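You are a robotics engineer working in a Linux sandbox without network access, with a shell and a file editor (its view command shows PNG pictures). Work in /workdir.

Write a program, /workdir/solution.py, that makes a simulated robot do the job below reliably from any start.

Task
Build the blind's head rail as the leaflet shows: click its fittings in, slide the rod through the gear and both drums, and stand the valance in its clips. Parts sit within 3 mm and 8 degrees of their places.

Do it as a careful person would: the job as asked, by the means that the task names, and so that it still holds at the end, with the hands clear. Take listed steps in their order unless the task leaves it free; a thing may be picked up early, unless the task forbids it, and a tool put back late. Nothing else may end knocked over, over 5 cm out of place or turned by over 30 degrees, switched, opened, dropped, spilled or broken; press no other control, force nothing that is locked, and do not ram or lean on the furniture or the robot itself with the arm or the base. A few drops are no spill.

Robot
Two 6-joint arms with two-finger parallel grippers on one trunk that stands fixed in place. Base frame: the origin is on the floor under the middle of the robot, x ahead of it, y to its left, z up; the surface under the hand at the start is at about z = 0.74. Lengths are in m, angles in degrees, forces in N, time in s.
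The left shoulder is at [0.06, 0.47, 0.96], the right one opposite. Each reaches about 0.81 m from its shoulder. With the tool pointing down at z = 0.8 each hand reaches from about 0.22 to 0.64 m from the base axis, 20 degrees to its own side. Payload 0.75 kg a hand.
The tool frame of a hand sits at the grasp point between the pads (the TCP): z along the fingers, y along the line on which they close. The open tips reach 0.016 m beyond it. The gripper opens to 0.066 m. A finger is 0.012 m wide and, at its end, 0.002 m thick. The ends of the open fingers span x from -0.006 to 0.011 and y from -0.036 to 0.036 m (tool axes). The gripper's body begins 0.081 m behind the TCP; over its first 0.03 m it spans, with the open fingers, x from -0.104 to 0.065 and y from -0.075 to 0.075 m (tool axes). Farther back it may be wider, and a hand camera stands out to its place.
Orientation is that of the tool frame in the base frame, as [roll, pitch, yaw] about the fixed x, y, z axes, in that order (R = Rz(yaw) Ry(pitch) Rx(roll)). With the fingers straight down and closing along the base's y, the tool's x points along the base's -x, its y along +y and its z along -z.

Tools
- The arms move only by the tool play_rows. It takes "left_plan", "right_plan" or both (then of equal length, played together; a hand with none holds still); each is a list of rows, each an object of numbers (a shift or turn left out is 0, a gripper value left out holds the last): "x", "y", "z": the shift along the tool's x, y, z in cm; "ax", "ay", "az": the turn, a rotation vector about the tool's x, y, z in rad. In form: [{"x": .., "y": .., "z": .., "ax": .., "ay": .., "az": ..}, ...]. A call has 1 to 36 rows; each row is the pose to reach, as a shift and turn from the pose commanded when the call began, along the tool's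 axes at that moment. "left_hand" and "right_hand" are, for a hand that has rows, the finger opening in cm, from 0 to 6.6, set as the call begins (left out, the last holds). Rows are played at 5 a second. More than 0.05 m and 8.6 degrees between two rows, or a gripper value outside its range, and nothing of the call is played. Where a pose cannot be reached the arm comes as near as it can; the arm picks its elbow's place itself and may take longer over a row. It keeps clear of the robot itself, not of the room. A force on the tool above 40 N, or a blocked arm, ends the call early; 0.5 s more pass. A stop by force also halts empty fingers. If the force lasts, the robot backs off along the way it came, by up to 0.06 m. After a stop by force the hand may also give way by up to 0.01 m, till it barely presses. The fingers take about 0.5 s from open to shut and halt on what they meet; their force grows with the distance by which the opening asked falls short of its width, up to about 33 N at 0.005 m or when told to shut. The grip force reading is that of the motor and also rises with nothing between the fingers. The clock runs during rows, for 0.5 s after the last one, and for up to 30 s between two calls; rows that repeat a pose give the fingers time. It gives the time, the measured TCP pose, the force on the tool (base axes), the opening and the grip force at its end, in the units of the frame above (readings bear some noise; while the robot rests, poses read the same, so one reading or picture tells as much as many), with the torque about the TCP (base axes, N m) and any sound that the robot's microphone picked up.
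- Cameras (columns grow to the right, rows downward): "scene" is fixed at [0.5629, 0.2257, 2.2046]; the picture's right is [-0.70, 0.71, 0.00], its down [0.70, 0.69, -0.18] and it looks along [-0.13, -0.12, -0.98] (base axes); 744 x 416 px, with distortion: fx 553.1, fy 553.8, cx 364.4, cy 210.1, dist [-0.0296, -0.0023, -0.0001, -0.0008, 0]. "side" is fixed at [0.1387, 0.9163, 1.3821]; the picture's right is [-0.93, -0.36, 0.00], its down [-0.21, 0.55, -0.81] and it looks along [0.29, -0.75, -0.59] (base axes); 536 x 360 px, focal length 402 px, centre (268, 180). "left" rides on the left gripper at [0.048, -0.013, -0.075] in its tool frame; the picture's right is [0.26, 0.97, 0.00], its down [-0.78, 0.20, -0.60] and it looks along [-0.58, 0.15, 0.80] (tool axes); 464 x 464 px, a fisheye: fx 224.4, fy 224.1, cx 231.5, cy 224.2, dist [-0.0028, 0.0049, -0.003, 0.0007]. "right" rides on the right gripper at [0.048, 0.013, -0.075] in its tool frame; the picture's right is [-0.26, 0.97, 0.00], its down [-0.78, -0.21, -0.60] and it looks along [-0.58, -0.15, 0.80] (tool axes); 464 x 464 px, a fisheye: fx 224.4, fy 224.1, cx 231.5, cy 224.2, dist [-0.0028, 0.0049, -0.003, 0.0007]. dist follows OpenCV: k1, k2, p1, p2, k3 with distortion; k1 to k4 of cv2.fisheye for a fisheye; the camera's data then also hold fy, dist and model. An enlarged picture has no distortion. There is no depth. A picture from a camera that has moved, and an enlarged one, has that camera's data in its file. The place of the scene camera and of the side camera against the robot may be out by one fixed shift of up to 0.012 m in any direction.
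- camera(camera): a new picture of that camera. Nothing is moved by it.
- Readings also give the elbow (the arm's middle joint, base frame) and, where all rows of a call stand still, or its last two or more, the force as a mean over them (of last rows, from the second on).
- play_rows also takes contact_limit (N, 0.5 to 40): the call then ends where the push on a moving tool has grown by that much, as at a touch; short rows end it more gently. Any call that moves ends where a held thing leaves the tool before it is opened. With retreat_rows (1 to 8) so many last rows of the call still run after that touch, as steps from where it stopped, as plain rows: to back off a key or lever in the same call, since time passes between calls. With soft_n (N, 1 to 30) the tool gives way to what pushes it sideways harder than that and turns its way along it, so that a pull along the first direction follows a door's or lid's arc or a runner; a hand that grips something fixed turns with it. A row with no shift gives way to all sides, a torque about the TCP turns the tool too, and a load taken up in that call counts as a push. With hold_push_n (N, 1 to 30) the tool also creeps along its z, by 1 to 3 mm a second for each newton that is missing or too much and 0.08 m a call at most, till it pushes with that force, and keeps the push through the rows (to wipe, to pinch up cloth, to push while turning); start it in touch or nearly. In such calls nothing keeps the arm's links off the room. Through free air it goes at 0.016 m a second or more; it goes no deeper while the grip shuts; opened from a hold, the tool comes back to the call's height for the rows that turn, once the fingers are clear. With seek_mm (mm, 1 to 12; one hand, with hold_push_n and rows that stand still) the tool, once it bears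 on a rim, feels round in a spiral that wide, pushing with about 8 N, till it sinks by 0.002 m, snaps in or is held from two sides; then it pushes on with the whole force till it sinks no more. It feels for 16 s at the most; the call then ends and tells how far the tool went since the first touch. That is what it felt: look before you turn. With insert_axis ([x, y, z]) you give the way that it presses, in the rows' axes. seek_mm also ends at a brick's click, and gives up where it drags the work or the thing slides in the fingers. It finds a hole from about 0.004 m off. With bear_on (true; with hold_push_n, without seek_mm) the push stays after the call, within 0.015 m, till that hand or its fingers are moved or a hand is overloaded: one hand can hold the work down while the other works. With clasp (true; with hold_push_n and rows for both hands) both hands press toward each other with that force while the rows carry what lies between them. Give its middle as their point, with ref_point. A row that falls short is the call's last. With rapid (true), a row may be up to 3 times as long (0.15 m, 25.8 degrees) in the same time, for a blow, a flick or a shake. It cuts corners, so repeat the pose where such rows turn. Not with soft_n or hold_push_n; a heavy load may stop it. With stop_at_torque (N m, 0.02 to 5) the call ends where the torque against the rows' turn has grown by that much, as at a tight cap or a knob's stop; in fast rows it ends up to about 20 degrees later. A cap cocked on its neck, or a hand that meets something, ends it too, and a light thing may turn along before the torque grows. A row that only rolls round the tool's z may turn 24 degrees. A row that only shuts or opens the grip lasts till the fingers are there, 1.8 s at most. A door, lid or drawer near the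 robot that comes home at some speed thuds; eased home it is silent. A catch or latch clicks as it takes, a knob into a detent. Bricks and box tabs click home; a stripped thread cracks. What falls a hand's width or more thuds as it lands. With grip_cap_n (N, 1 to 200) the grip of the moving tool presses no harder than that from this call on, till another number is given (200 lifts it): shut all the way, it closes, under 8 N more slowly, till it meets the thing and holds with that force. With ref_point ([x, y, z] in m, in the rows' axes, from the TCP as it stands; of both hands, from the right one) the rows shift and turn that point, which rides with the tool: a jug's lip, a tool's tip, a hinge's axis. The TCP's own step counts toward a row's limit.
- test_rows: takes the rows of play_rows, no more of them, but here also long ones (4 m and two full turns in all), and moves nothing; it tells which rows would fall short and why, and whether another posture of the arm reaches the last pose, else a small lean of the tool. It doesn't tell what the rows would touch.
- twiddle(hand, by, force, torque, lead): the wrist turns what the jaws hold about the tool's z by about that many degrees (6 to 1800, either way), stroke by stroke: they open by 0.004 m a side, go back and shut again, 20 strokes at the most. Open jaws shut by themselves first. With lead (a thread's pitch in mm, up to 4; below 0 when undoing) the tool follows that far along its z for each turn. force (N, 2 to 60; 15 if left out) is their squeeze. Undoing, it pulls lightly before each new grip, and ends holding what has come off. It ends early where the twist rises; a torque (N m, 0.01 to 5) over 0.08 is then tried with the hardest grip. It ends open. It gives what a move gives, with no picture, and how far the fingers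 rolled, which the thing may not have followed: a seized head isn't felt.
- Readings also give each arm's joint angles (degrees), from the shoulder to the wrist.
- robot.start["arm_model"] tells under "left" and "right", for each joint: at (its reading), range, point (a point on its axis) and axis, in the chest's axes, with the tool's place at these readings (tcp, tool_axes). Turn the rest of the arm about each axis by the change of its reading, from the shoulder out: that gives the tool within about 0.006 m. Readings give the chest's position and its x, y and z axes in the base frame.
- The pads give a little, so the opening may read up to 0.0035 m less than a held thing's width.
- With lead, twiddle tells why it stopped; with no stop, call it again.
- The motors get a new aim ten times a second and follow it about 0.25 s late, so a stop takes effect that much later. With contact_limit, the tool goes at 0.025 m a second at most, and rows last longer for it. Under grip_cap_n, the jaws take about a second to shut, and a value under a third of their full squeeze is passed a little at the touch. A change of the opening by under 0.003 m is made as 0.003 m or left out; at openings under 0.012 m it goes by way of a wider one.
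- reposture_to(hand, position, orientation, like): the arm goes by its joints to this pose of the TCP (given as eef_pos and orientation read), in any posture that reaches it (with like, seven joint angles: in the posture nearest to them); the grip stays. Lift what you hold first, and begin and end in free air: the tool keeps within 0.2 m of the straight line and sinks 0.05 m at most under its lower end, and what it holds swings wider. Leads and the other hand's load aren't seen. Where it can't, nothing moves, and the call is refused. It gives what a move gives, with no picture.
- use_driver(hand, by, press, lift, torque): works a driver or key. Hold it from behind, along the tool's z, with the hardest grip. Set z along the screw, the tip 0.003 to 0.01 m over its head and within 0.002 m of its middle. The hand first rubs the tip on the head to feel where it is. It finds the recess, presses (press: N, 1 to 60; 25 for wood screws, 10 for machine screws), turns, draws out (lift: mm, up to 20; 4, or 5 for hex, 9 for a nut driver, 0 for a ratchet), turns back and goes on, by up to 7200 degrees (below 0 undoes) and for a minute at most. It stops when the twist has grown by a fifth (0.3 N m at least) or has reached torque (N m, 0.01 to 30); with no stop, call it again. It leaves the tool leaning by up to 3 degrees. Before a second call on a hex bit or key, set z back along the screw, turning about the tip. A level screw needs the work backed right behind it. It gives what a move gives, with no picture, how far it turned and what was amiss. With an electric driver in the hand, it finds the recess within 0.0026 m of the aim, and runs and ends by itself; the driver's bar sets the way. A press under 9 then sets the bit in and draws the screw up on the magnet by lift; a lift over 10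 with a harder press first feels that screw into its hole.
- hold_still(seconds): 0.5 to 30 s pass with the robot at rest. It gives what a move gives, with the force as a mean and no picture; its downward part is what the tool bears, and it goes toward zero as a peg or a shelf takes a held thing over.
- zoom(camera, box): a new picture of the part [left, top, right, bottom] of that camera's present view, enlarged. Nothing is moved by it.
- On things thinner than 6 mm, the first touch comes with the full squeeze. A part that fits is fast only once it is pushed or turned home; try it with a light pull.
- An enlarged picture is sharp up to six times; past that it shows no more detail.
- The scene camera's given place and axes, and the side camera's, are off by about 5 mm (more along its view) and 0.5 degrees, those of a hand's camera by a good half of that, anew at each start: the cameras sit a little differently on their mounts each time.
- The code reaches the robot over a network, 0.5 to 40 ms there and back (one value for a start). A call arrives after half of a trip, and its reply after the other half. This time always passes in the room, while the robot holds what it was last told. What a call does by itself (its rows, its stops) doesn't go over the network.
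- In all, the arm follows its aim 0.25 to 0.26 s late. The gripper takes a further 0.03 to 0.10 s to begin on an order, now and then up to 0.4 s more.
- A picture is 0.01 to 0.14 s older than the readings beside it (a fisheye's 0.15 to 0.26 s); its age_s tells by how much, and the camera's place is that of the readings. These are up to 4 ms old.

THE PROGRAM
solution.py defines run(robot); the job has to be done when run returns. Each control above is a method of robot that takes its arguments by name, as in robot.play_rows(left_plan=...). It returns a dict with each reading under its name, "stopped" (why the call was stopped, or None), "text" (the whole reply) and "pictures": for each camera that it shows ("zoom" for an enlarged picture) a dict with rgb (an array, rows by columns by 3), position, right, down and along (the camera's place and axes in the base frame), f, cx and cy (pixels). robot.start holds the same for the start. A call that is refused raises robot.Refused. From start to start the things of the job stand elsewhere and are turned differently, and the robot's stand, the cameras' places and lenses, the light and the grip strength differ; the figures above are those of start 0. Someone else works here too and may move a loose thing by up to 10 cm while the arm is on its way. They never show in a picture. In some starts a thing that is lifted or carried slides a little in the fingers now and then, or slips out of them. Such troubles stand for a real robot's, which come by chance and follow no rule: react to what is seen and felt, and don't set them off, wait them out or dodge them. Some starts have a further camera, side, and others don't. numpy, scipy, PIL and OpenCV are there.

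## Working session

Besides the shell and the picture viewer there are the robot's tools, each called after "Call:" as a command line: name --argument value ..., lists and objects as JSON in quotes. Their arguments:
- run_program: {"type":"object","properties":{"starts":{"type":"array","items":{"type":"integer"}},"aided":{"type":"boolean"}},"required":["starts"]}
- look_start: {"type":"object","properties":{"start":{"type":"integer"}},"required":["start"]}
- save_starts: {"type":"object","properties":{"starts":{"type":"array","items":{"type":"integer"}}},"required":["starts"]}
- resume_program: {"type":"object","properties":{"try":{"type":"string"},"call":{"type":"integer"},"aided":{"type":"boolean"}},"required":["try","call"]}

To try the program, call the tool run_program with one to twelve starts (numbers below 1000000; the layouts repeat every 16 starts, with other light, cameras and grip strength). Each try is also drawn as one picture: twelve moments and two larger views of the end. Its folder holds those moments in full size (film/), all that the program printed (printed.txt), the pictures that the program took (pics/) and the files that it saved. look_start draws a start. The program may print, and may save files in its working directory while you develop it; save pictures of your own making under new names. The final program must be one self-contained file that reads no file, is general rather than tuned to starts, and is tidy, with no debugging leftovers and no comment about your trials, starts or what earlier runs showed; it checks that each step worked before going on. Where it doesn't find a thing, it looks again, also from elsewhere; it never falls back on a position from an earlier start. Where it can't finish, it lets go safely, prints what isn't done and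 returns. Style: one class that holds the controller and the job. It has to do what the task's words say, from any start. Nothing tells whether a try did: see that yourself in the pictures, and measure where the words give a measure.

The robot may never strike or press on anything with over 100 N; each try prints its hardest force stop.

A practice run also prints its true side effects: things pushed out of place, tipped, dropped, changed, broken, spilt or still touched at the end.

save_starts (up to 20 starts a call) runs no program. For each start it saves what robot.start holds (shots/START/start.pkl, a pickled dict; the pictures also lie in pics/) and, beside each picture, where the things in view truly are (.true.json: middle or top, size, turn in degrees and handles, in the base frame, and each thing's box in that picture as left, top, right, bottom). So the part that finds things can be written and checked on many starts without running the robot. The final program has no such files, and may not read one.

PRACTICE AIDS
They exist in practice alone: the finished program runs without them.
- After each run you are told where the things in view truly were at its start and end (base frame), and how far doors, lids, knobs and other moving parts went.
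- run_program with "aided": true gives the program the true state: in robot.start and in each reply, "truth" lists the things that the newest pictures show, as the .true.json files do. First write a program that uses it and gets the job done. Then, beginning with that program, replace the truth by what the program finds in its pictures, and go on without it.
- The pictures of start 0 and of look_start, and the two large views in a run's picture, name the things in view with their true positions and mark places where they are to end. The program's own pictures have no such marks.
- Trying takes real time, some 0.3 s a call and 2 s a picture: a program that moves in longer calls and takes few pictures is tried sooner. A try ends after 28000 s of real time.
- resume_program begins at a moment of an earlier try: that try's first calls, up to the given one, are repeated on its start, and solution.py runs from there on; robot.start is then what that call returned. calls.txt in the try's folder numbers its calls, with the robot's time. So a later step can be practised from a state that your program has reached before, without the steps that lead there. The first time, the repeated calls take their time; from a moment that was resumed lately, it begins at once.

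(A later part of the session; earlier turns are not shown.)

```bash
cd /workdir && cat src/e_find.py
```

```text
# ---------------------------------------------------------------- finding things in a view from above

GRAIN = 0.8 * MM                            # the size of a pixel on the table
WORK_AREA = (0.15, 0.86, -0.46, 0.82)       # x from, x to, y from, y to


def overhead(views, area):
    """Joins pictures from one place, a list of (picture, camera pose), into one that looks straight down."""
    eye = views[0][1][:3, 3]
    xs, ys = np.arange(area[1], area[0], -GRAIN), np.arange(area[3], area[2], -GRAIN)
    grid = np.stack(np.broadcast_arrays(xs[:, None], ys[None], TABLE), -1)
    total, weights = np.zeros(grid.shape, np.float32), np.zeros(grid.shape[:2], np.float32)
    coarse = cv2.resize(grid, None, fx=0.25, fy=0.25, interpolation=cv2.INTER_AREA)
    for picture, camera in views:
        points = apply(inverse(camera), coarse)
        pixels = project(picture, points)
        inside = in_picture(picture, points, pixels, 1).astype(np.uint8)
        weight = np.minimum(cv2.distanceTransform(inside, cv2.DIST_L1, 3), 6) ** 2 * (picture['f'] / 1000) ** 8
        pixels, weight = (cv2.resize(a.astype(np.float32), None, fx=4, fy=4) for a in (pixels, weight))
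        window = np.s_[:min(len(xs), len(weight)), :min(len(ys), weight.shape[1])]
        total[window] += (sample(picture['rgb'], pixels) * weight[..., None])[window]
        weights[window] += weight[window]
    valid = weights > 0
    rgb = total / np.where(valid, weights, 1)[..., None]
    rgb[~valid] = np.median(rgb[::5, ::5][valid[::5, ::5]], axis=0)
    return dict(rgb=rgb, valid=valid, position=eye, right=-Y, down=-X, along=-Z, f=(eye[2] - TABLE) / GRAIN,
                cx=(ys[0] - eye[1]) / GRAIN + 0.5, cy=(xs[0] - eye[0]) / GRAIN + 0.5)


def spot_at(picture, camera, pixel, height):
    """The point on the table under the place, this high above it, that a pixel of a view from above shows."""
    ray = camera[:3, :3] @ (pixel[0] + 0.5 - picture['cx'], pixel[1] + 0.5 - picture['cy'], picture['f'])
    return camera[:3, 3] + ray * (TABLE + height - camera[2, 3]) / ray[2] - height * Z


def silhouette(picture, body, frame, mask=None, value=1):
    """The pixels that a body covers; its pose is given in the camera's frame."""
    mask = np.zeros(picture['rgb'].shape[:2], np.uint8) if mask is None else mask
    for corners in np.split(project(picture, apply(frame, body.corners)), body.splits):
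        cv2.fillConvexPoly(mask, cv2.convexHull(np.rint(np.clip(corners, -4000, 4000) * 8).astype(np.int32)), value, shift=3)
    return mask


def outline_matches(picture, camera, body, frames, reach, cell, others=()):
    """Slides each of these poses over the table, and gives the best place of each with how well its edges match."""
    if ('maps', cell) not in picture:
        maps = direction_maps(prepare(picture), np.s_[:, :], cell)
        maps = cv2.GaussianBlur(cv2.dilate(maps, np.ones((2, 2), np.uint8), anchor=(1, 1)), (0, 0), 0.8)
        picture['maps', cell] = np.ascontiguousarray((maps - 0.5 * cv2.blur(maps, (11, 11))).transpose(2, 0, 1))
    span, back, matches = int(reach / GRAIN / cell), inverse(camera), []
    maps = picture['maps', cell]
    for frame in frames:
        edges = edge_samples(picture, [(body, back @ frame), *others], 0, 3.0, 70)
        if len(edges.points) < 10:
            continue
        pixels, normals, _ = edge_geometry(picture, back @ frame, edges)
        directions = np.rint(np.arctan2(normals[:, 1], normals[:, 0]) * 8 / math.pi).astype(int) % 8
        score = np.zeros((2 * span + 1, 2 * span + 1), np.float32)
        for (u, v), direction, weight in zip(((pixels + 0.5) / cell + 0.5).astype(int) - span, directions, edges.weight):
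            patch = maps[direction, max(v, 0):max(v + 2 * span + 1, 0), max(u, 0):max(u + 2 * span + 1, 0)]
            score[max(-v, 0):max(-v, 0) + patch.shape[0], max(-u, 0):max(-u, 0) + patch.shape[1]] += np.float32(weight) * patch
        v, u = np.unravel_index(score.argmax(), score.shape)
        step = camera[:3, :2] @ (u - span, v - span) * cell * (camera[2, 3] - frame[2, 3] - 0.01) / picture['f']
        matches.append((score.max() / edges.weight.sum(), pose((*step[:2], 0)) @ frame))
    return sorted(matches, key=lambda match: -match[0])


def lying_spread(camera, frame, place, spin, lift=0.1, tilt=0.1):
    """The spread, in the camera's axes, of a pose that may be off along the table (mm, degrees)."""
    return np.kron(np.eye(2), camera[:3, :3].T) @ np.diag(np.array([place, place, lift, tilt, tilt, spin]) * np.repeat([MM, DEG], 3))


def tints(picture):
    """Each pixel's colour against the table's around it."""
    if 'tints' not in picture:
        red, green, blue = np.log(prepare(picture)['smooth'][::2, ::2] + 4).transpose(2, 0, 1)
        colour = np.stack([(red + green + blue) / 3, red - green, blue - green], -1)
        valid = picture['valid'][::2, ::2]
        small, known = colour[::4, ::4], valid[::4, ::4]
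        points = small[known][::7] / (0.25, 0.03, 0.04)
        table = np.broadcast_to(points[np.argmax([(np.abs(points - p).max(1) < 1).sum() for p in points[::20]]) * 20]
                                * (0.25, 0.03, 0.04), small.shape)
        for _ in range(2):
            weight = (known & (np.abs(small - table) < (0.35, 0.06, 0.08)).all(2)).astype(np.float32)[..., None]
            table = ((cv2.GaussianBlur(small * weight, (0, 0), 10) + 0.01 * table)
                     / (cv2.GaussianBlur(weight, (0, 0), 10)[..., None] + 0.01))
        picture['tints'] = (colour - cv2.resize(table.astype(np.float32), colour.shape[1::-1])) * valid[..., None]
    return picture['tints']


def table_area(picture):
    """The pixels, at half the picture's size, within the outline of the table; the floor beside it has another hue."""
    colour = tints(picture)
    plain = (colour[..., 0] > -0.9) & (np.abs(colour[..., 2] - colour[..., 1]) < 0.08) & picture['valid'][::2, ::2]
    plain = cv2.morphologyEx(plain.astype(np.uint8), cv2.MORPH_OPEN, np.ones((15, 15), np.uint8), borderValue=0)
    if plain.any():
        cv2.fillConvexPoly(plain, cv2.convexHull(cv2.findNonZero(plain)), 1)
    return cv2.dilate(plain, np.ones((3, 3), np.uint8)) > 0


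def likeness(picture, kind):
    """How much each pixel, at half the picture's size, has this kind's colour rather than the table's."""
    def distance(shade):
        return cv2.transform(((tints(picture) - shade[:3]) / shade[3:]) ** 2, np.ones((1, 3)))

    if kind.name not in picture:
        own = np.exp(-np.min([distance(shade) for shade in kind.tint], axis=0) / 4)
        picture[kind.name] = own * (1 - np.exp(-distance(np.float32([0, 0, 0, 0.25, 0.04, 0.05])) / 3))
    return picture[kind.name]


def colour_spots(picture, camera, kind, free, most):
    """Places and turns at which a patch of this kind's colour and size stands out from what is around it."""
    field = cv2.resize((likeness(picture, kind) - 0.3 * kind.long) * free, None, fx=0.5, fy=0.5, interpolation=cv2.INTER_AREA)
    middle = np.array(field.shape[::-1]) * 2
    spot = spot_at(picture, camera, middle, 0)
    best, turns = np.zeros_like(field), np.zeros_like(field)
    for yaw in range(-126, -53, 4) if kind.long else range(0, 180, 30):
        shape = silhouette(picture, kind.body, inverse(camera) @ pose(spot) @ turn(Z, yaw) @ kind.rests[0])
        shape = cv2.resize(shape.astype(np.float32), field.shape[::-1], interpolation=cv2.INTER_AREA)
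        ring = cv2.dilate(shape, np.ones((9, 9), np.uint8)) - cv2.dilate(shape, np.ones((3, 3), np.uint8))
        left, top, width, height = cv2.boundingRect(np.vstack([cv2.findNonZero(ring), [[middle // 4]]]).astype(np.int32))
        kernel = (shape / shape.sum() - ring / ring.sum())[top:top + height, left:left + width]
        score = cv2.filter2D(field, -1, kernel, anchor=tuple(int(v) for v in middle // 4 - (left, top)),
                             borderType=cv2.BORDER_CONSTANT)
        turns[score > best], best = yaw, np.maximum(best, score)
    spots = []
    while len(spots) < most and best.max() > 0.08:
        v, u = np.unravel_index(best.argmax(), best.shape)
        spots.append((spot_at(picture, camera, (4 * u + 2, 4 * v + 2), 0), float(turns[v, u])))
        cv2.circle(best, (int(u), int(v)), 9, 0, -1)
    return spots


def near_board(known, point):
    """Whether a small thing at this point may be lying on the board or leaning on it."""
    return any(body is BOARD.body and (np.abs(apply(inverse(frame), point)[:2]) < body.high[:2] + 0.028).all()
               for body, frame in known)


def sighting(picture, camera, kind, spot, yaw, known, free):
    """The pose near a spot in which this kind of thing explains the picture best, or None."""
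    back, best = inverse(camera), None
    others = [(body, back @ frame) for body, frame in known if body is not BOARD.body
              and np.linalg.norm(apply(frame, body.centre) - spot) < body.radius + 0.1]
    yaws = yaw + np.arange(-6, 6.1, 1) if kind.long else range(0, 180 if kind.rolls else 360, 10)
    leaning = not kind.long and near_board(known, spot)
    for rank, rest in enumerate(kind.rests):
        frames = [pose(spot + leaning * 0.003 * Z) @ turn(Z, angle) @ rest for angle in yaws]
        matches = outline_matches(picture, camera, kind.body, frames, 0.06 if kind.long else 0.02, 2, others)
        for match, frame in matches[:6 if leaning else 3]:
            if match < 0.15 or (best and match < 0.8 * best.match):
                break
            spread = lying_spread(camera, frame, 2, 1 if kind.long else 6, *((3, 10) if leaning else ()))
            fit = fit_edges(picture, [(kind.body, back @ frame), *others], 1, spread, leaning or kind.long)
            if fit is not None:
                shape = silhouette(picture, kind.body, fit.frames[0])
                colour = float(likeness(picture, kind)[(shape[::2, ::2] > 0) & free].sum() / (shape[::2, ::2].sum() + 1))
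                merit = math.sqrt(fit.amount[0]) * (fit.found[0] - 0.22) * min(colour / 0.35, 1) * (1 if rank < kind.usual else 0.85)
                if best is None or merit > best.merit:
                    best = Record(kind=kind, frame=camera @ fit.frames[0], found=fit.found[0], colour=colour, merit=merit,
                                  match=match, shape=shape, leaning=leaning)
    return best


def find_things(picture, camera, wanted, known):
    """Looks for the wanted kinds (one entry for each thing) apart from the known things, a list of (body, pose)."""
    wanted, taken = list(wanted), np.zeros(picture['rgb'].shape[:2], np.uint8)
    under, margin = taken.copy(), np.ones((5, 5), np.uint8)
    for body, frame in known:
        silhouette(picture, body, inverse(camera) @ frame, under if body is BOARD.body else taken)
    colour = tints(picture)
    wooden = (cv2.dilate(under, margin)[::2, ::2] > 0) & (colour[..., 1] < 0.2 - 0.17 * colour[..., 0]) & (colour[..., 2] < 0)
    free = ((cv2.dilate(taken, margin) == 0) & picture['valid'])[::2, ::2] & ~wooden & table_area(picture)
    sightings = [sighting(picture, camera, kind, spot, yaw, known, free) for kind in {id(kind): kind for kind in wanted}.values()
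                 for spot, yaw in colour_spots(picture, camera, kind, free, 2 if kind.long else 6)]
    found = []
    for seen in sorted(filter(None, sightings), key=lambda seen: -seen.merit):
        fresh = (seen.shape > taken).sum() > 0.6 * seen.shape.sum()
        if fresh and seen.merit > 1.2 and any(kind is seen.kind for kind in wanted):
            wanted.pop([kind is seen.kind for kind in wanted].index(True))
            taken |= seen.shape
            found.append(seen)
    return found
```

```bash
cd /workdir && grep -l -E "slipped|left the tool" runs/*/log.txt | wc -l; grep -E "TROUBLE.*(slipped|left the tool)" runs/*/log.txt | cut -c1-190; ls -d runs/*/ | wc -l; cat runs/03[0-3]*/printed.txt runs/02[4-9]*/printed.txt | grep -E "^While|^Giving|^Not done|latch" | sed -E 's/While fitting (the )?(left |right |middle )?//' | cut -c1-110 | sort | uniq -c | sort -rn | head -50
```

```text
7
runs/023_start46/log.txt: 533.6 c255 TROUBLE the left arm was stopped: stopped in row 13 (left hand): the held thing left the tool; the commanded pose is now the measured one
runs/024_start55/log.txt: 134.1 c47 TROUBLE the left arm was stopped: stopped in row 7 (left hand): the held thing left the tool; the commanded pose is now the measured one
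runs/024_start57/log.txt: 176.5 c70 TROUBLE the left arm was stopped: stopped in row 8 (left hand): the held thing left the tool; the commanded pose is now the measured one
runs/030_start82/log.txt:1625.1 c832 TROUBLE the left arm was stopped: stopped in row 9 (left hand): the held thing left the tool; the commanded pose is now the measured one
runs/031_start82/log.txt: 355.1 c177 TROUBLE the left arm was stopped: stopped in row 9 (left hand): the held thing left the tool; the commanded pose is now the measured one
runs/032_start75/log.txt: 531.8 c248 TROUBLE the left arm was stopped: stopped in row 6 (left hand): the held thing left the tool; the commanded pose is now the measured one
133
     36 end plate: it does not click this way up.
     21 tilt rod: the tilt rod does not go all the way in.
     18 tilt rod: the tilt rod is not where it was.
     17 end plate: the end plate does not go in.
     13 valance: the valance is not in its place.
     13 end plate: no way was found to bring the right end plate to its place.
     12 end plate: the end plate is not where it was.
     12 drum cover: the fingers missed the drum cover.
     11 valance clip: the left arm was stopped: out of reach.
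     11 tilt rod: no way was found to bring the tilt rod to the gear.
      9 tilt gear: the fingers missed the tilt gear.
      8 valance: the fingers missed the valance.
      8 ladder drum: no way was found to bring the right ladder drum to its place.
      8 end plate: no way was found to bring the end plate on.
      7 valance clip: the valance clip is nowhere to be seen.
      4 end plate: the fingers missed the end plate.
      4 A latch was heard to open, and no click tells that it has shut again.
      3 valance: the valance is not where it was.
      3 valance clip: the valance clip is not where it was.
      3 valance clip: the fingers missed the valance clip.
      3 tilt rod: the fingers missed the tilt rod.
      3 ladder drum: the fingers missed the ladder drum.
      2 valance: the left arm was stopped: stopped in row 9 (left hand): the held thing left the tool; the commanded p
      2 cord lock: the cord lock is not where it was.
      1 valance: the left arm was stopped: stopped in row 6 (left hand): the held thing left the tool; the commanded p
      1 valance: the left arm was stopped: out of reach.
      1 valance: no way was found to bring the valance on.
      1 valance clip: the valance clip does not go in.
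      1 valance clip: the right arm was stopped: out of reach.
      1 valance clip: no way was found to bring the right valance clip to its place.
      1 tilt gear: the left arm was stopped: stopped in row 8 (left hand): the held thing left the tool; the commanded
      1 tilt gear: the left arm was stopped: stopped in row 7 (left hand): the held thing left the tool; the commanded
      1 ladder drum: the ladder drum is not where it was.
      1 end plate: the right arm was stopped: out of reach.
      1 drum cradle: the drum cover is not where it was.
      1 drum cover: the left arm was stopped: out of reach.
```

```bash
cd /workdir && for r in 030_start82 031_start82 032_start75 023_start46; do echo "== $r"; grep -B9 -A14 -m1 "TROUBLE.*left the tool" runs/$r/log.txt | cut -c1-150; tail -3 runs/$r/printed.txt | cut -c1-200; done
```

```text
== 030_start82
1608.7 c821   fingers 24.6 -> 24.6
1610.8 c823   look161 clip62[-0.5  0.7  1.2] rail83[0.2 0.4 0.5] lock61 plat56 cove52
1610.8 c823   seated True [138.7 -29.4   2.4] [-0.6 -0.1  0.1]
1610.8 c823 CHECKPOINT s13 rail [511.8 246.2 740.1]
1610.8 c823 PICK vala left w6 o22 tw0 legs1 cost1.3 [636.1 229.1 772. ] z [ 0.2 -3.8 -9.2]
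1614.5 c825   look162 vala95[ 0.8 -2.2  2.3] rail70[ 0.2 -2.1  2.5] rest60 boar75
1619.1 c828   sink 2 [-0.2  0.7 14. ] -> [ 1.6 -0.6  2.3 -0.6 -0.1 -0.1] 0.67
1621.8 c830   fingers 0.0 -> 5.4
1624.4 c831 STOP stopped in row 9 (left hand): the held thing left the tool; the commanded pose is now the measured one
1625.1 c832 TROUBLE the left arm was stopped: stopped in row 9 (left hand): the held thing left the tool; the commanded pose is now the measured one
1627.8 c834 INSPECT vala [636.3 229.3 740. ]
1632.5 c836   look163 rail80[-0.1  0.5 -0.2] rest55[-0.1  0.5 -0.2] rod61
1632.5 c838   -> False
1632.5 c838 SURVEY
1640.6 c849   NOTE vala [636.3 229.2 834. ] -> [651.  234.9 766. ] up [-0. -0.  1.] f0.93 c0.66 m16.7
1640.6 c849   lost []
1640.6 c849 INSPECT vala [651.  234.9 766. ]
1650.1 c851   look164 rail79[-1.   1.3 -0.2] rest52[-1.   1.2 -0.3] rod59
1650.1 c853   -> False
1650.1 c853 INSPECT vala [620. 225. 740.]
1652.2 c855   look165 rail34[ 1.  -1.   0.1] rest52[ 1.3 -1.   0.4] rod44
1652.2 c857   -> False
1652.2 c857 INSPECT vala [620. 400. 740.]
1655.2 c859   look166 rail52[-0.1  0.3 -0.6] rest54[ 0.1  0.5 -0.8] cove71
While fitting the right end plate: it does not click this way up.
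While fitting the valance: the left arm was stopped: stopped in row 9 (left hand): the held thing left the tool; the commanded pose is now the measured one.
While fitting the valance: the left arm was stopped: out of reach.
== 031_start82
 331.2 c163 CHECKPOINT s13 rail [518.2 244.7 740. ]
 337.2 c165   look38 vala92[-0.2 -0.5 -0.5] rail74[-0.3 -0.3 -0.3] rest63 gear50
 337.2 c165 END True [ 0.3 -0.   0.   0.  -0.  -0. ] sd [0.6 0.3 0.3]
 337.2 c166 TRUTH end [ 14. 118.  11.] belief [ 14.1 118.2   5.3]
 337.2 c166 PICK vala left w6 o22 tw0 legs1 cost1.2 [636.2 230.2 771.9] z [ 0.2 -3.8 -9.2]
 342.2 c168   look39 vala95[ 0.  -0.5 -0.8] rail68[-0.1 -0.5 -0.5] rest64 rod59
 349.1 c173   sink 4 [ 0.7 -0.  16.2] -> [-1.9  0.9 -1.2 -0.2  0.6 -0.1] 0.6
 351.8 c175   fingers 0.0 -> 5.1
 354.4 c176 STOP stopped in row 9 (left hand): the held thing left the tool; the commanded pose is now the measured one
 355.1 c177 TROUBLE the left arm was stopped: stopped in row 9 (left hand): the held thing left the tool; the commanded pose is now the measured one
 357.8 c179 SURVEY
 364.9 c190   NOTE vala [635.3 230.9 829.9] -> [655.5 232.2 766. ] up [-0.  0.  1.] f0.74 c0.70 m12.2
 364.9 c190   lost []
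 379.1 c192   look40 vala59[ 1.2  0.1 -0.4] rail77[ 0.6 -0.2 -0.3] rest57 gear48
 379.1 c192 END True [ 0.7  0.1 -0.  -0.  -0.   0.1] sd [0.9 0.5 0.2]
 379.1 c193 TRUTH end [ 12. 140.  -2.] belief [ 11.8 137.9  -0.7]
 379.1 c193 PICK vala left w6 o22 tw0 legs1 cost3.0 [656.2 232.3 766. ] z [ 0.2 -5.  -8.7]
 383.9 c195   SHIFT vala  [-14.6  -0.4  -0.   -0.    0.1  -0.2]
 383.9 c195   look41 vala57[-0.1 -0.6 -0. ] rail62[-0.8 -0.7  0.2] rest50 boar76
 388.5 c198   sink 2 [-0.6  0.6 12.3] -> [ 0.3 -0.3  4.6 -0.4  0.1 -0.3] 0.6
 391.2 c200   fingers 0.0 -> 0.0
 392.5 c201   fingers 22.0 -> 22.1
 392.5 c201 TROUBLE the fingers missed the valance
 395.8 c203 SURVEY
While fitting the valance: the fingers missed the valance.
While fitting the valance: the fingers missed the valance.
While fitting the valance: the fingers missed the valance.
== 032_start75
 492.7 c224   offset [ 3.3 -0.4  0.1] [-0.3  0.1 -0. ]
 492.7 c224 TROUBLE the valance is not in its place
 495.6 c226 SURVEY
 504.2 c237   lost []
 504.2 c237 PICK vala left w6 o22 tw0 legs1 cost0.6 [479.1  34.7 772. ] z [-0.1 -2.6 -9.7]
 520.5 c240   look50 vala93[ 0.1  0.2 -0.6] rail75[ 0.2  0.1 -0.6] boar57 rest65
 527.6 c245   sink 4 [ 0.8 -0.7 16.3] -> [-0.5  0.7 -0.8  0.2 -0.  -0. ] 0.74
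 528.9 c246   fingers 0.0 -> 5.2
 531.1 c247 STOP stopped in row 6 (left hand): the held thing left the tool; the commanded pose is now the measured one
 531.8 c248 TROUBLE the left arm was stopped: stopped in row 6 (left hand): the held thing left the tool; the commanded pose is now the measured one
 534.4 c250 SURVEY
 543.9 c261   lost ['vala']
 543.9 c261 INSPECT vala [460.  50. 740.]
 561.2 c264   look51 rail36[-0.3  0.1  0.1] boar67[-0.4  0.3  0.5] rest44
 561.2 c266   -> False
 561.2 c266 INSPECT vala [620.  50. 740.]
 563.9 c268   look52 rail45[-0.1 -0.9  0.4] boar57[ 0.1 -1.1  0.3] rest53
 563.9 c270   -> False
 563.9 c270 INSPECT vala [ 460. -125.  740.]
 583.1 c275   look53 rail36[-1.1 -0.2 -0.4] boar65[-1.1 -0.2 -0.2] rest56
 583.1 c277   -> False
 583.1 c277 INSPECT vala [300.  50. 740.]
 603.8 c282   look54 rail44[-1.1 -1.  -2.2] boar58[-1.1 -1.2 -1.9] rest53
 603.8 c284   -> False
While fitting the valance: the valance is not in its place.
While fitting the valance: the left arm was stopped: stopped in row 6 (left hand): the held thing left the tool; the commanded pose is now the measured one.
== 023_start46
 495.2 c241   fingers 19.8 -> 19.8
 497.8 c242 PICK cove left w10 o26 legs1 cost0.4 [260.  -30.  749.9] z [  0.  -0. -10.]
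 519.9 c247   look54 cove74[-1.   1.1  0. ] boar65[-0.4  0.3  0. ] clip57 rail59
 523.7 c249   sink 1 [ 1.4 -0.4  9.8] -> [-0.1  1.1  1.1  0.1 -0.3 -0.1] 0.75
 526.3 c251   fingers 0.0 -> 9.0
 529.2 c253   look55 cove46[ 0.5  0.7 -0.2]
 529.2 c253   in hand [ 0.1  0.1  1.4 -0.8  0.3  0.5]
 529.2 c253 INSERT cove release26 z [ -0.1   0.1 -10. ]
 532.9 c254 STOP stopped in row 13 (left hand): the held thing left the tool; the commanded pose is now the measured one
 533.6 c255 TROUBLE the left arm was stopped: stopped in row 13 (left hand): the held thing left the tool; the commanded pose is now the measured one
 533.6 c255 Traceback (most recent call last):
  File "solution.py", line 1900, in run
    for k,step in enumerate(STEPS): j.carry_out(step); j.checkpoint(f's{k}')
                                    ~~~~~~~~~~~^^^^^^
  File "solution.py", line 1797, in carry_out
    self.recover()
    ~~~~~~~~~~~~^^
  File "solution.py", line 1867, in recover
    def recover(s): s.log('TROUBLE',sys.exc_info()[1] or s.last); super().recover()
                                                                  ~~~~~~~~~~~~~~~^^
  File "solution.py", line 1586, in recover
    self.rise(arm)
    ~~~~~~~~~^^^^^
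  File "solution.py", line 1530, in rise
While fitting the left drum cover: the left arm was stopped: stopped in row 13 (left hand): the held thing left the tool; the commanded pose is now the measured one.
```

```bash
cd /workdir && awk 'length>120 {print FILENAME":"FNR": "$0}' src/[a-y]_*.py | sed 's/^src\///'; for w in body.ends '\.part' '\.index' '\.outline' '\.errors' '\.miss' '\.support' '\.samples' '\.legs' '\.colour' '\.match\b' 'trust' '\.count' 'search=' '\.usual' 'GIVE' 'LEVEL'; do echo "$w: $(cat src/[a-y]_*.py | grep -c -E "$w")"; done
```

```text
a_geom.py:122:     body = Record(planes=np.array(planes), starts=np.array(starts), corners=corners, splits=splits[:-1], spacing=spacing * MM)
b_fit.py:176:         match = np.maximum(cosine * np.float32(math.cos(k * math.pi / 4)) + sine * np.float32(math.sin(k * math.pi / 4)), 0)
c_arm.py:58:     bend = np.arccos(np.clip((x * x + y * y + z * z - chain.upper ** 2 - chain.fore ** 2) / (2 * chain.upper * chain.fore), -1, 1))
c_arm.py:73:     return np.where(spare > 0, np.maximum(1 - spare / (22 * DEG), 0) ** 2 + np.maximum(1 - spare / (4 * DEG), 0), np.inf)
d_shapes.py:18:     knuckle = [p for a in np.arange(24) * math.pi / 12 for p in corners(21.1 + 7.8 * math.sin(a), 7.8 * math.cos(a) - 51.3, 24.2)]
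d_shapes.py:57: ARM_BASES = [barrel([(835, 112), (960, 112)], side * 470, 60, 16)[:, ::-1] for side in (1, -1)]      # with the room they need
d_shapes.py:95:             prism(span, [(3.3, 38.2), (6.4, 38.2), (6.4, 26.1), (4.6, 26.1), (3.3, 28.6)]), box(span, (-13.1, -3), (0, 4.1)),
d_shapes.py:122:     Of its rests, the first `usual` are those in which it is mostly found, and the first `steady` are fit to put it down in.
d_shapes.py:138: ORANGE = [(0.4, 0.01, -0.18, 0.25, 0.035, 0.06), (0.5, 0.14, -0.32, 0.25, 0.06, 0.2), (-0.1, 0.29, -0.7, 0.3, 0.05, 0.18),
d_shapes.py:145: LEAFLET = kind('leaflet', [prism((-210, 210), [(0, 0), (148, 257), (149, 256.4), (1, 0)])], WHITE, 0.0, 3.0, rests=LEVEL)
d_shapes.py:152:             + both_ways(barrel([(-12.3, 4.8), (12.3, 4.8)], 8.1, 23.6, 16), 1, -1), BLACK + BRASS, 0.5, twins=(Z,), steady=3)
d_shapes.py:194:             twist, span = np.roll(tool[:3, 1], roll) * degrees * DEG, (width + 0.01 * math.sin(abs(degrees) * DEG)) / math.cos(degrees * DEG)
d_shapes.py:196:                 rows.append((nudge(tool @ TIP, (0, 0, 0, *twist)) @ inverse(TIP), span, cost + 2 + abs(degrees) / 8, twist @ tool[:3, :3]))
d_shapes.py:205: COVER.grips = grips(COVER, [((0, 0, 16), X, 9.8, 0), ((0, 0, 16), Y, 29.4, 0.3), ((0, 0, 18), X, 9.8, 0.8), ((0, 0, 18), Y, 29.4, 1),
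d_shapes.py:216:     """Ways to hold the rod from above, with the hand leaning toward its rear end and the fingertips so far past its axis."""
d_shapes.py:218:     tools = [shift(x) @ turn(X, roll) @ turn(Y, -lean) @ DOWN @ shift(z=depth) @ inverse(TIP) for x, roll, lean, depth in ways]
d_shapes.py:228:     turns = [turn(Z, way) @ turn(Y, lean) @ turn(Z, yaw) @ DOWN for way in ways for lean in range(0, 46, 9) for yaw in range(0, 360, 15)]
d_shapes.py:229:     return np.array([shift(x, y, z + 5.2 * abs(tool[2, 0])) @ tool @ inverse(TIP) for x, y, z in spots for tool in turns])
d_shapes.py:234: ROD_PUSHES = np.array([turn(X, roll) @ turn(Y, -lean) @ turn(Z, 90 * side) @ DOWN @ shift(0, 3 * side, 6.5) @ inverse(TIP)
d_shapes.py:235:                        for roll in range(-30, 31, 5) for lean in (5, 10, 15) for side in (1, -1)])      # from its rear end
d_shapes.py:239: ON_FIN = [shift(x, 0.9, 6) @ turn(Z, yaw) @ shift(y=-1.9) for x in range(15, 130, 18) for yaw in (0, 180)]     # for clips
d_shapes.py:253:     rows += [('the', ROD, (-24, 0, ROD_AXIS), ()), ('the left', PLATE, (-213, 0, 3), inside), ('the right', PLATE, (213, 0, 3), inside)]
d_shapes.py:254:     rows += [(which, CLIP, (x, -28.5, 1.6), ((38, -2), (13, 0))) for which, x in (('the left', -139), ('the middle', 0), ('the right', 139))]
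d_shapes.py:256:     return [Record(name=f'{which} {kind.name}', kind=kind, seat=shift(*place), gates=gates, clicks=kind not in (DRUM, ROD, VALANCE))
e_find.py:42:         cv2.fillConvexPoly(mask, cv2.convexHull(np.rint(np.clip(corners, -4000, 4000) * 8).astype(np.int32)), value, shift=3)
e_find.py:61:         for (u, v), direction, weight in zip(((pixels + 0.5) / cell + 0.5).astype(int) - span, directions, edges.weight):
e_find.py:63:             score[max(-v, 0):max(-v, 0) + patch.shape[0], max(-u, 0):max(-u, 0) + patch.shape[1]] += np.float32(weight) * patch
e_find.py:72:     return np.kron(np.eye(2), camera[:3, :3].T) @ np.diag(np.array([place, place, lift, tilt, tilt, spin]) * np.repeat([MM, DEG], 3))
e_find.py:116:     field = cv2.resize((likeness(picture, kind) - 0.3 * kind.long) * free, None, fx=0.5, fy=0.5, interpolation=cv2.INTER_AREA)
e_find.py:124:         left, top, width, height = cv2.boundingRect(np.vstack([cv2.findNonZero(ring), [[middle // 4]]]).astype(np.int32))
e_find.py:160:                 colour = float(likeness(picture, kind)[(shape[::2, ::2] > 0) & free].sum() / (shape[::2, ::2].sum() + 1))
e_find.py:161:                 merit = math.sqrt(fit.amount[0]) * (fit.found[0] - 0.22) * min(colour / 0.35, 1) * (1 if rank < kind.usual else 0.85)
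e_find.py:163:                     best = Record(kind=kind, frame=camera @ fit.frames[0], found=fit.found[0], colour=colour, merit=merit,
e_find.py:175:     wooden = (cv2.dilate(under, margin)[::2, ::2] > 0) & (colour[..., 1] < 0.2 - 0.17 * colour[..., 0]) & (colour[..., 2] < 0)
e_find.py:177:     sightings = [sighting(picture, camera, kind, spot, yaw, known, free) for kind in {id(kind): kind for kind in wanted}.values()
m_class.py:32:         self.things = [self.add_node(pose((0.35, 0.15, TABLE)), None, np.zeros(6), kind=kind, lost=True, step=None, found=1)
m_class.py:137:         self.trace(arm, [nudge(here, way * share) for share in (*(np.arange(1, count) / count), 1 - 0.3 / count, 1)], point, opening)
n_know.py:64:                 out[:3, node.at + 3:node.at + 6] = cross_matrix(apply(parent, node.frame[:3, 3]) - point) @ parent[:3, :3]
o_see.py:22:         others = [thing for thing in self.things if thing not in things and not thing.lost and thing.kind is not LEAFLET]
o_see.py:26:             behind = [other for other in together if other is not thing and other.kind.long and thing.parent in self.arms]
o_see.py:36:             strokes = project(picture, apply(frame, edges.points[:, None] + edges.along[:, None] * [[-2 * MM], [2 * MM]]))
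o_see.py:41:         """Lets the thing's pose go if the picture shows it clearly better some way off: slid in the fingers, or pushed."""
o_see.py:51:         if moved is not None and moved.found[0] > max(expected.found[0] + 0.08, 0.35) and moved.amount[0] > 0.7 * expected.amount[0]:
o_see.py:64:         light = np.log(sample(picture['smooth'], project(picture, apply(self.relative(valance, arm.camera), line))).mean(1) + 4)
o_see.py:66:         self.restate(valance, self.rail, shift(along[steps.argmax() + 6]) @ valance.frame, (0.7, 0.3, 0.3, 0.5, 0.1, 0.1))
o_see.py:95:         pixels = project(whole, apply(inverse(camera), box(np.arange(*area[:2], 0.01), np.arange(*area[2:], 0.01), (TABLE + 0.01,))))
o_see.py:113:         doubt = (2, 2, 3, 8, 8, 3) if seen.leaning else (2, 1, 0.1, 0.1, 0.1, 0.3) if seen.kind.long else (0.8, 0.8, 0.1, 0.1, 0.1, 2)
o_see.py:146:         self.refind(view, [thing for thing in self.things if thing.lost and thing.kind in (LEAFLET, ROD, VALANCE)], small)
p_plan.py:45:             spots.append(grid[np.argmax(room - 0.01 * np.linalg.norm(grid - self.place(self.rail)[:3, 3], axis=1) - (room <= 0))])
p_plan.py:50:         """Poses in which the thing can wait for a new grip: one list for each of its rests, then those on the board's fin."""
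p_plan.py:56:         return [*lying, [frame for frame in hanging if clearance(apply(frame, thing.kind.body.corners), others).min() > 0.008]]
p_plan.py:59:         """The thing's tools, widths, costs and twists: of its proper grips, then of twisted ones or of the one it is in."""
p_plan.py:82:             room = np.array([[hand_room(frames[0] @ tool, width, [], care) for care in (1, 2.5)] for tool, width in zip(tools, widths)])
p_plan.py:135:                               sweep=np.vstack([hand_points(stations[at[k]] @ tools[grip[k] // 2], openings[k] or 0) for k in way]))
p_plan.py:144:         return self.plan(thing, goals, True) or (None if thing.parent in self.arms else self.plan(thing, goals, True, True))
p_plan.py:175:             reach = np.min([np.linalg.norm((seats + move - arm.chain.shoulder)[:, :2], axis=1) for arm in self.arms], axis=0)
p_plan.py:183:             if stretch(move) < stretch(here) - 0.012 and np.linalg.norm(move) <= 0.04 and (rooms(move) > rooms(here) - MM).all():
q_moves.py:36:         path[:-1, 1] -= np.maximum(lifts - 1.5 * DEG * np.abs(np.arange(count) - np.arange(count)[:, None]), 0).max(1)[:-1]
q_moves.py:46:         """Brings the tool over this pose, at least at the cruising height; if alone, with the other arm out of the way."""
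q_moves.py:63:         over = apply(self.place(thing), thing.kind.body.corners)[:, 2].max() - hand_points(tool, arm.opening)[:, 2].min()
q_moves.py:76:         settled = gap(inverse(self.place(arm) @ TIP) @ tool @ TIP, np.eye(4)) * (1, 0, 1, 0, 1, 0) + (0, 0, 0, *(0.7 * twist))
q_moves.py:77:         self.restate(thing, arm, nudge(TIP, settled) @ inverse(tool @ TIP) @ self.place(thing), (0, 0, 0, *(0.4 * twist / DEG)))
r_job.py:7:         return [self.place(self.rail) @ shift(z=DRUM_DROP * (step.kind is DRUM)) @ step.seat @ turn(Z, yaw) @ turn(X, roll)
r_job.py:32:         """Lowers the held thing onto the base gate by gate. Where it catches, it is lifted, measured anew and tried again."""
r_job.py:127:             thing.lost = not self.look(self.hover_over(self.middle_of(thing)), [self.rail, thing], self.middle_of(thing))[1]
r_job.py:147:         """Comes down on the rail with shut fingers, in the easiest of these poses on it, and stays there with this force."""
r_job.py:168:         """Moves the held rod along the holes' axis until its front end is this far along the rail. Gives how far it got."""
r_job.py:171:         self.glide(arm, self.place(self.rail) @ shift(tip - ROD_TIP, feel[0], ROD_AXIS + feel[1]) @ turn(X, roll) @ inverse(rod.frame),
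r_job.py:185:         """Feels the rod into a drum and on, in short steps: a hard push on a rod that sticks would unlatch the fittings."""
r_job.py:200:         """Slides the held rod through the gear under the other hand's eye, then through the left drum with the rail held."""
r_job.py:219:         """Takes the rod and slides it in from the left till the fingers are at the gear. If that fails, it is drawn out again."""
r_job.py:246:         """Pushes the rod's rear end with shut fingers till its front end, beyond the right drum, stops at the cord lock.
body.ends: 1
\.part: 1
\.index: 2
\.outline: 0
\.errors: 6
\.miss: 0
\.support: 0
\.samples: 1
\.legs: 0
\.colour: 0
\.match\b: 1
trust: 4
\.count: 2
search=: 1
\.usual: 1
GIVE: 3
LEVEL: 7
```

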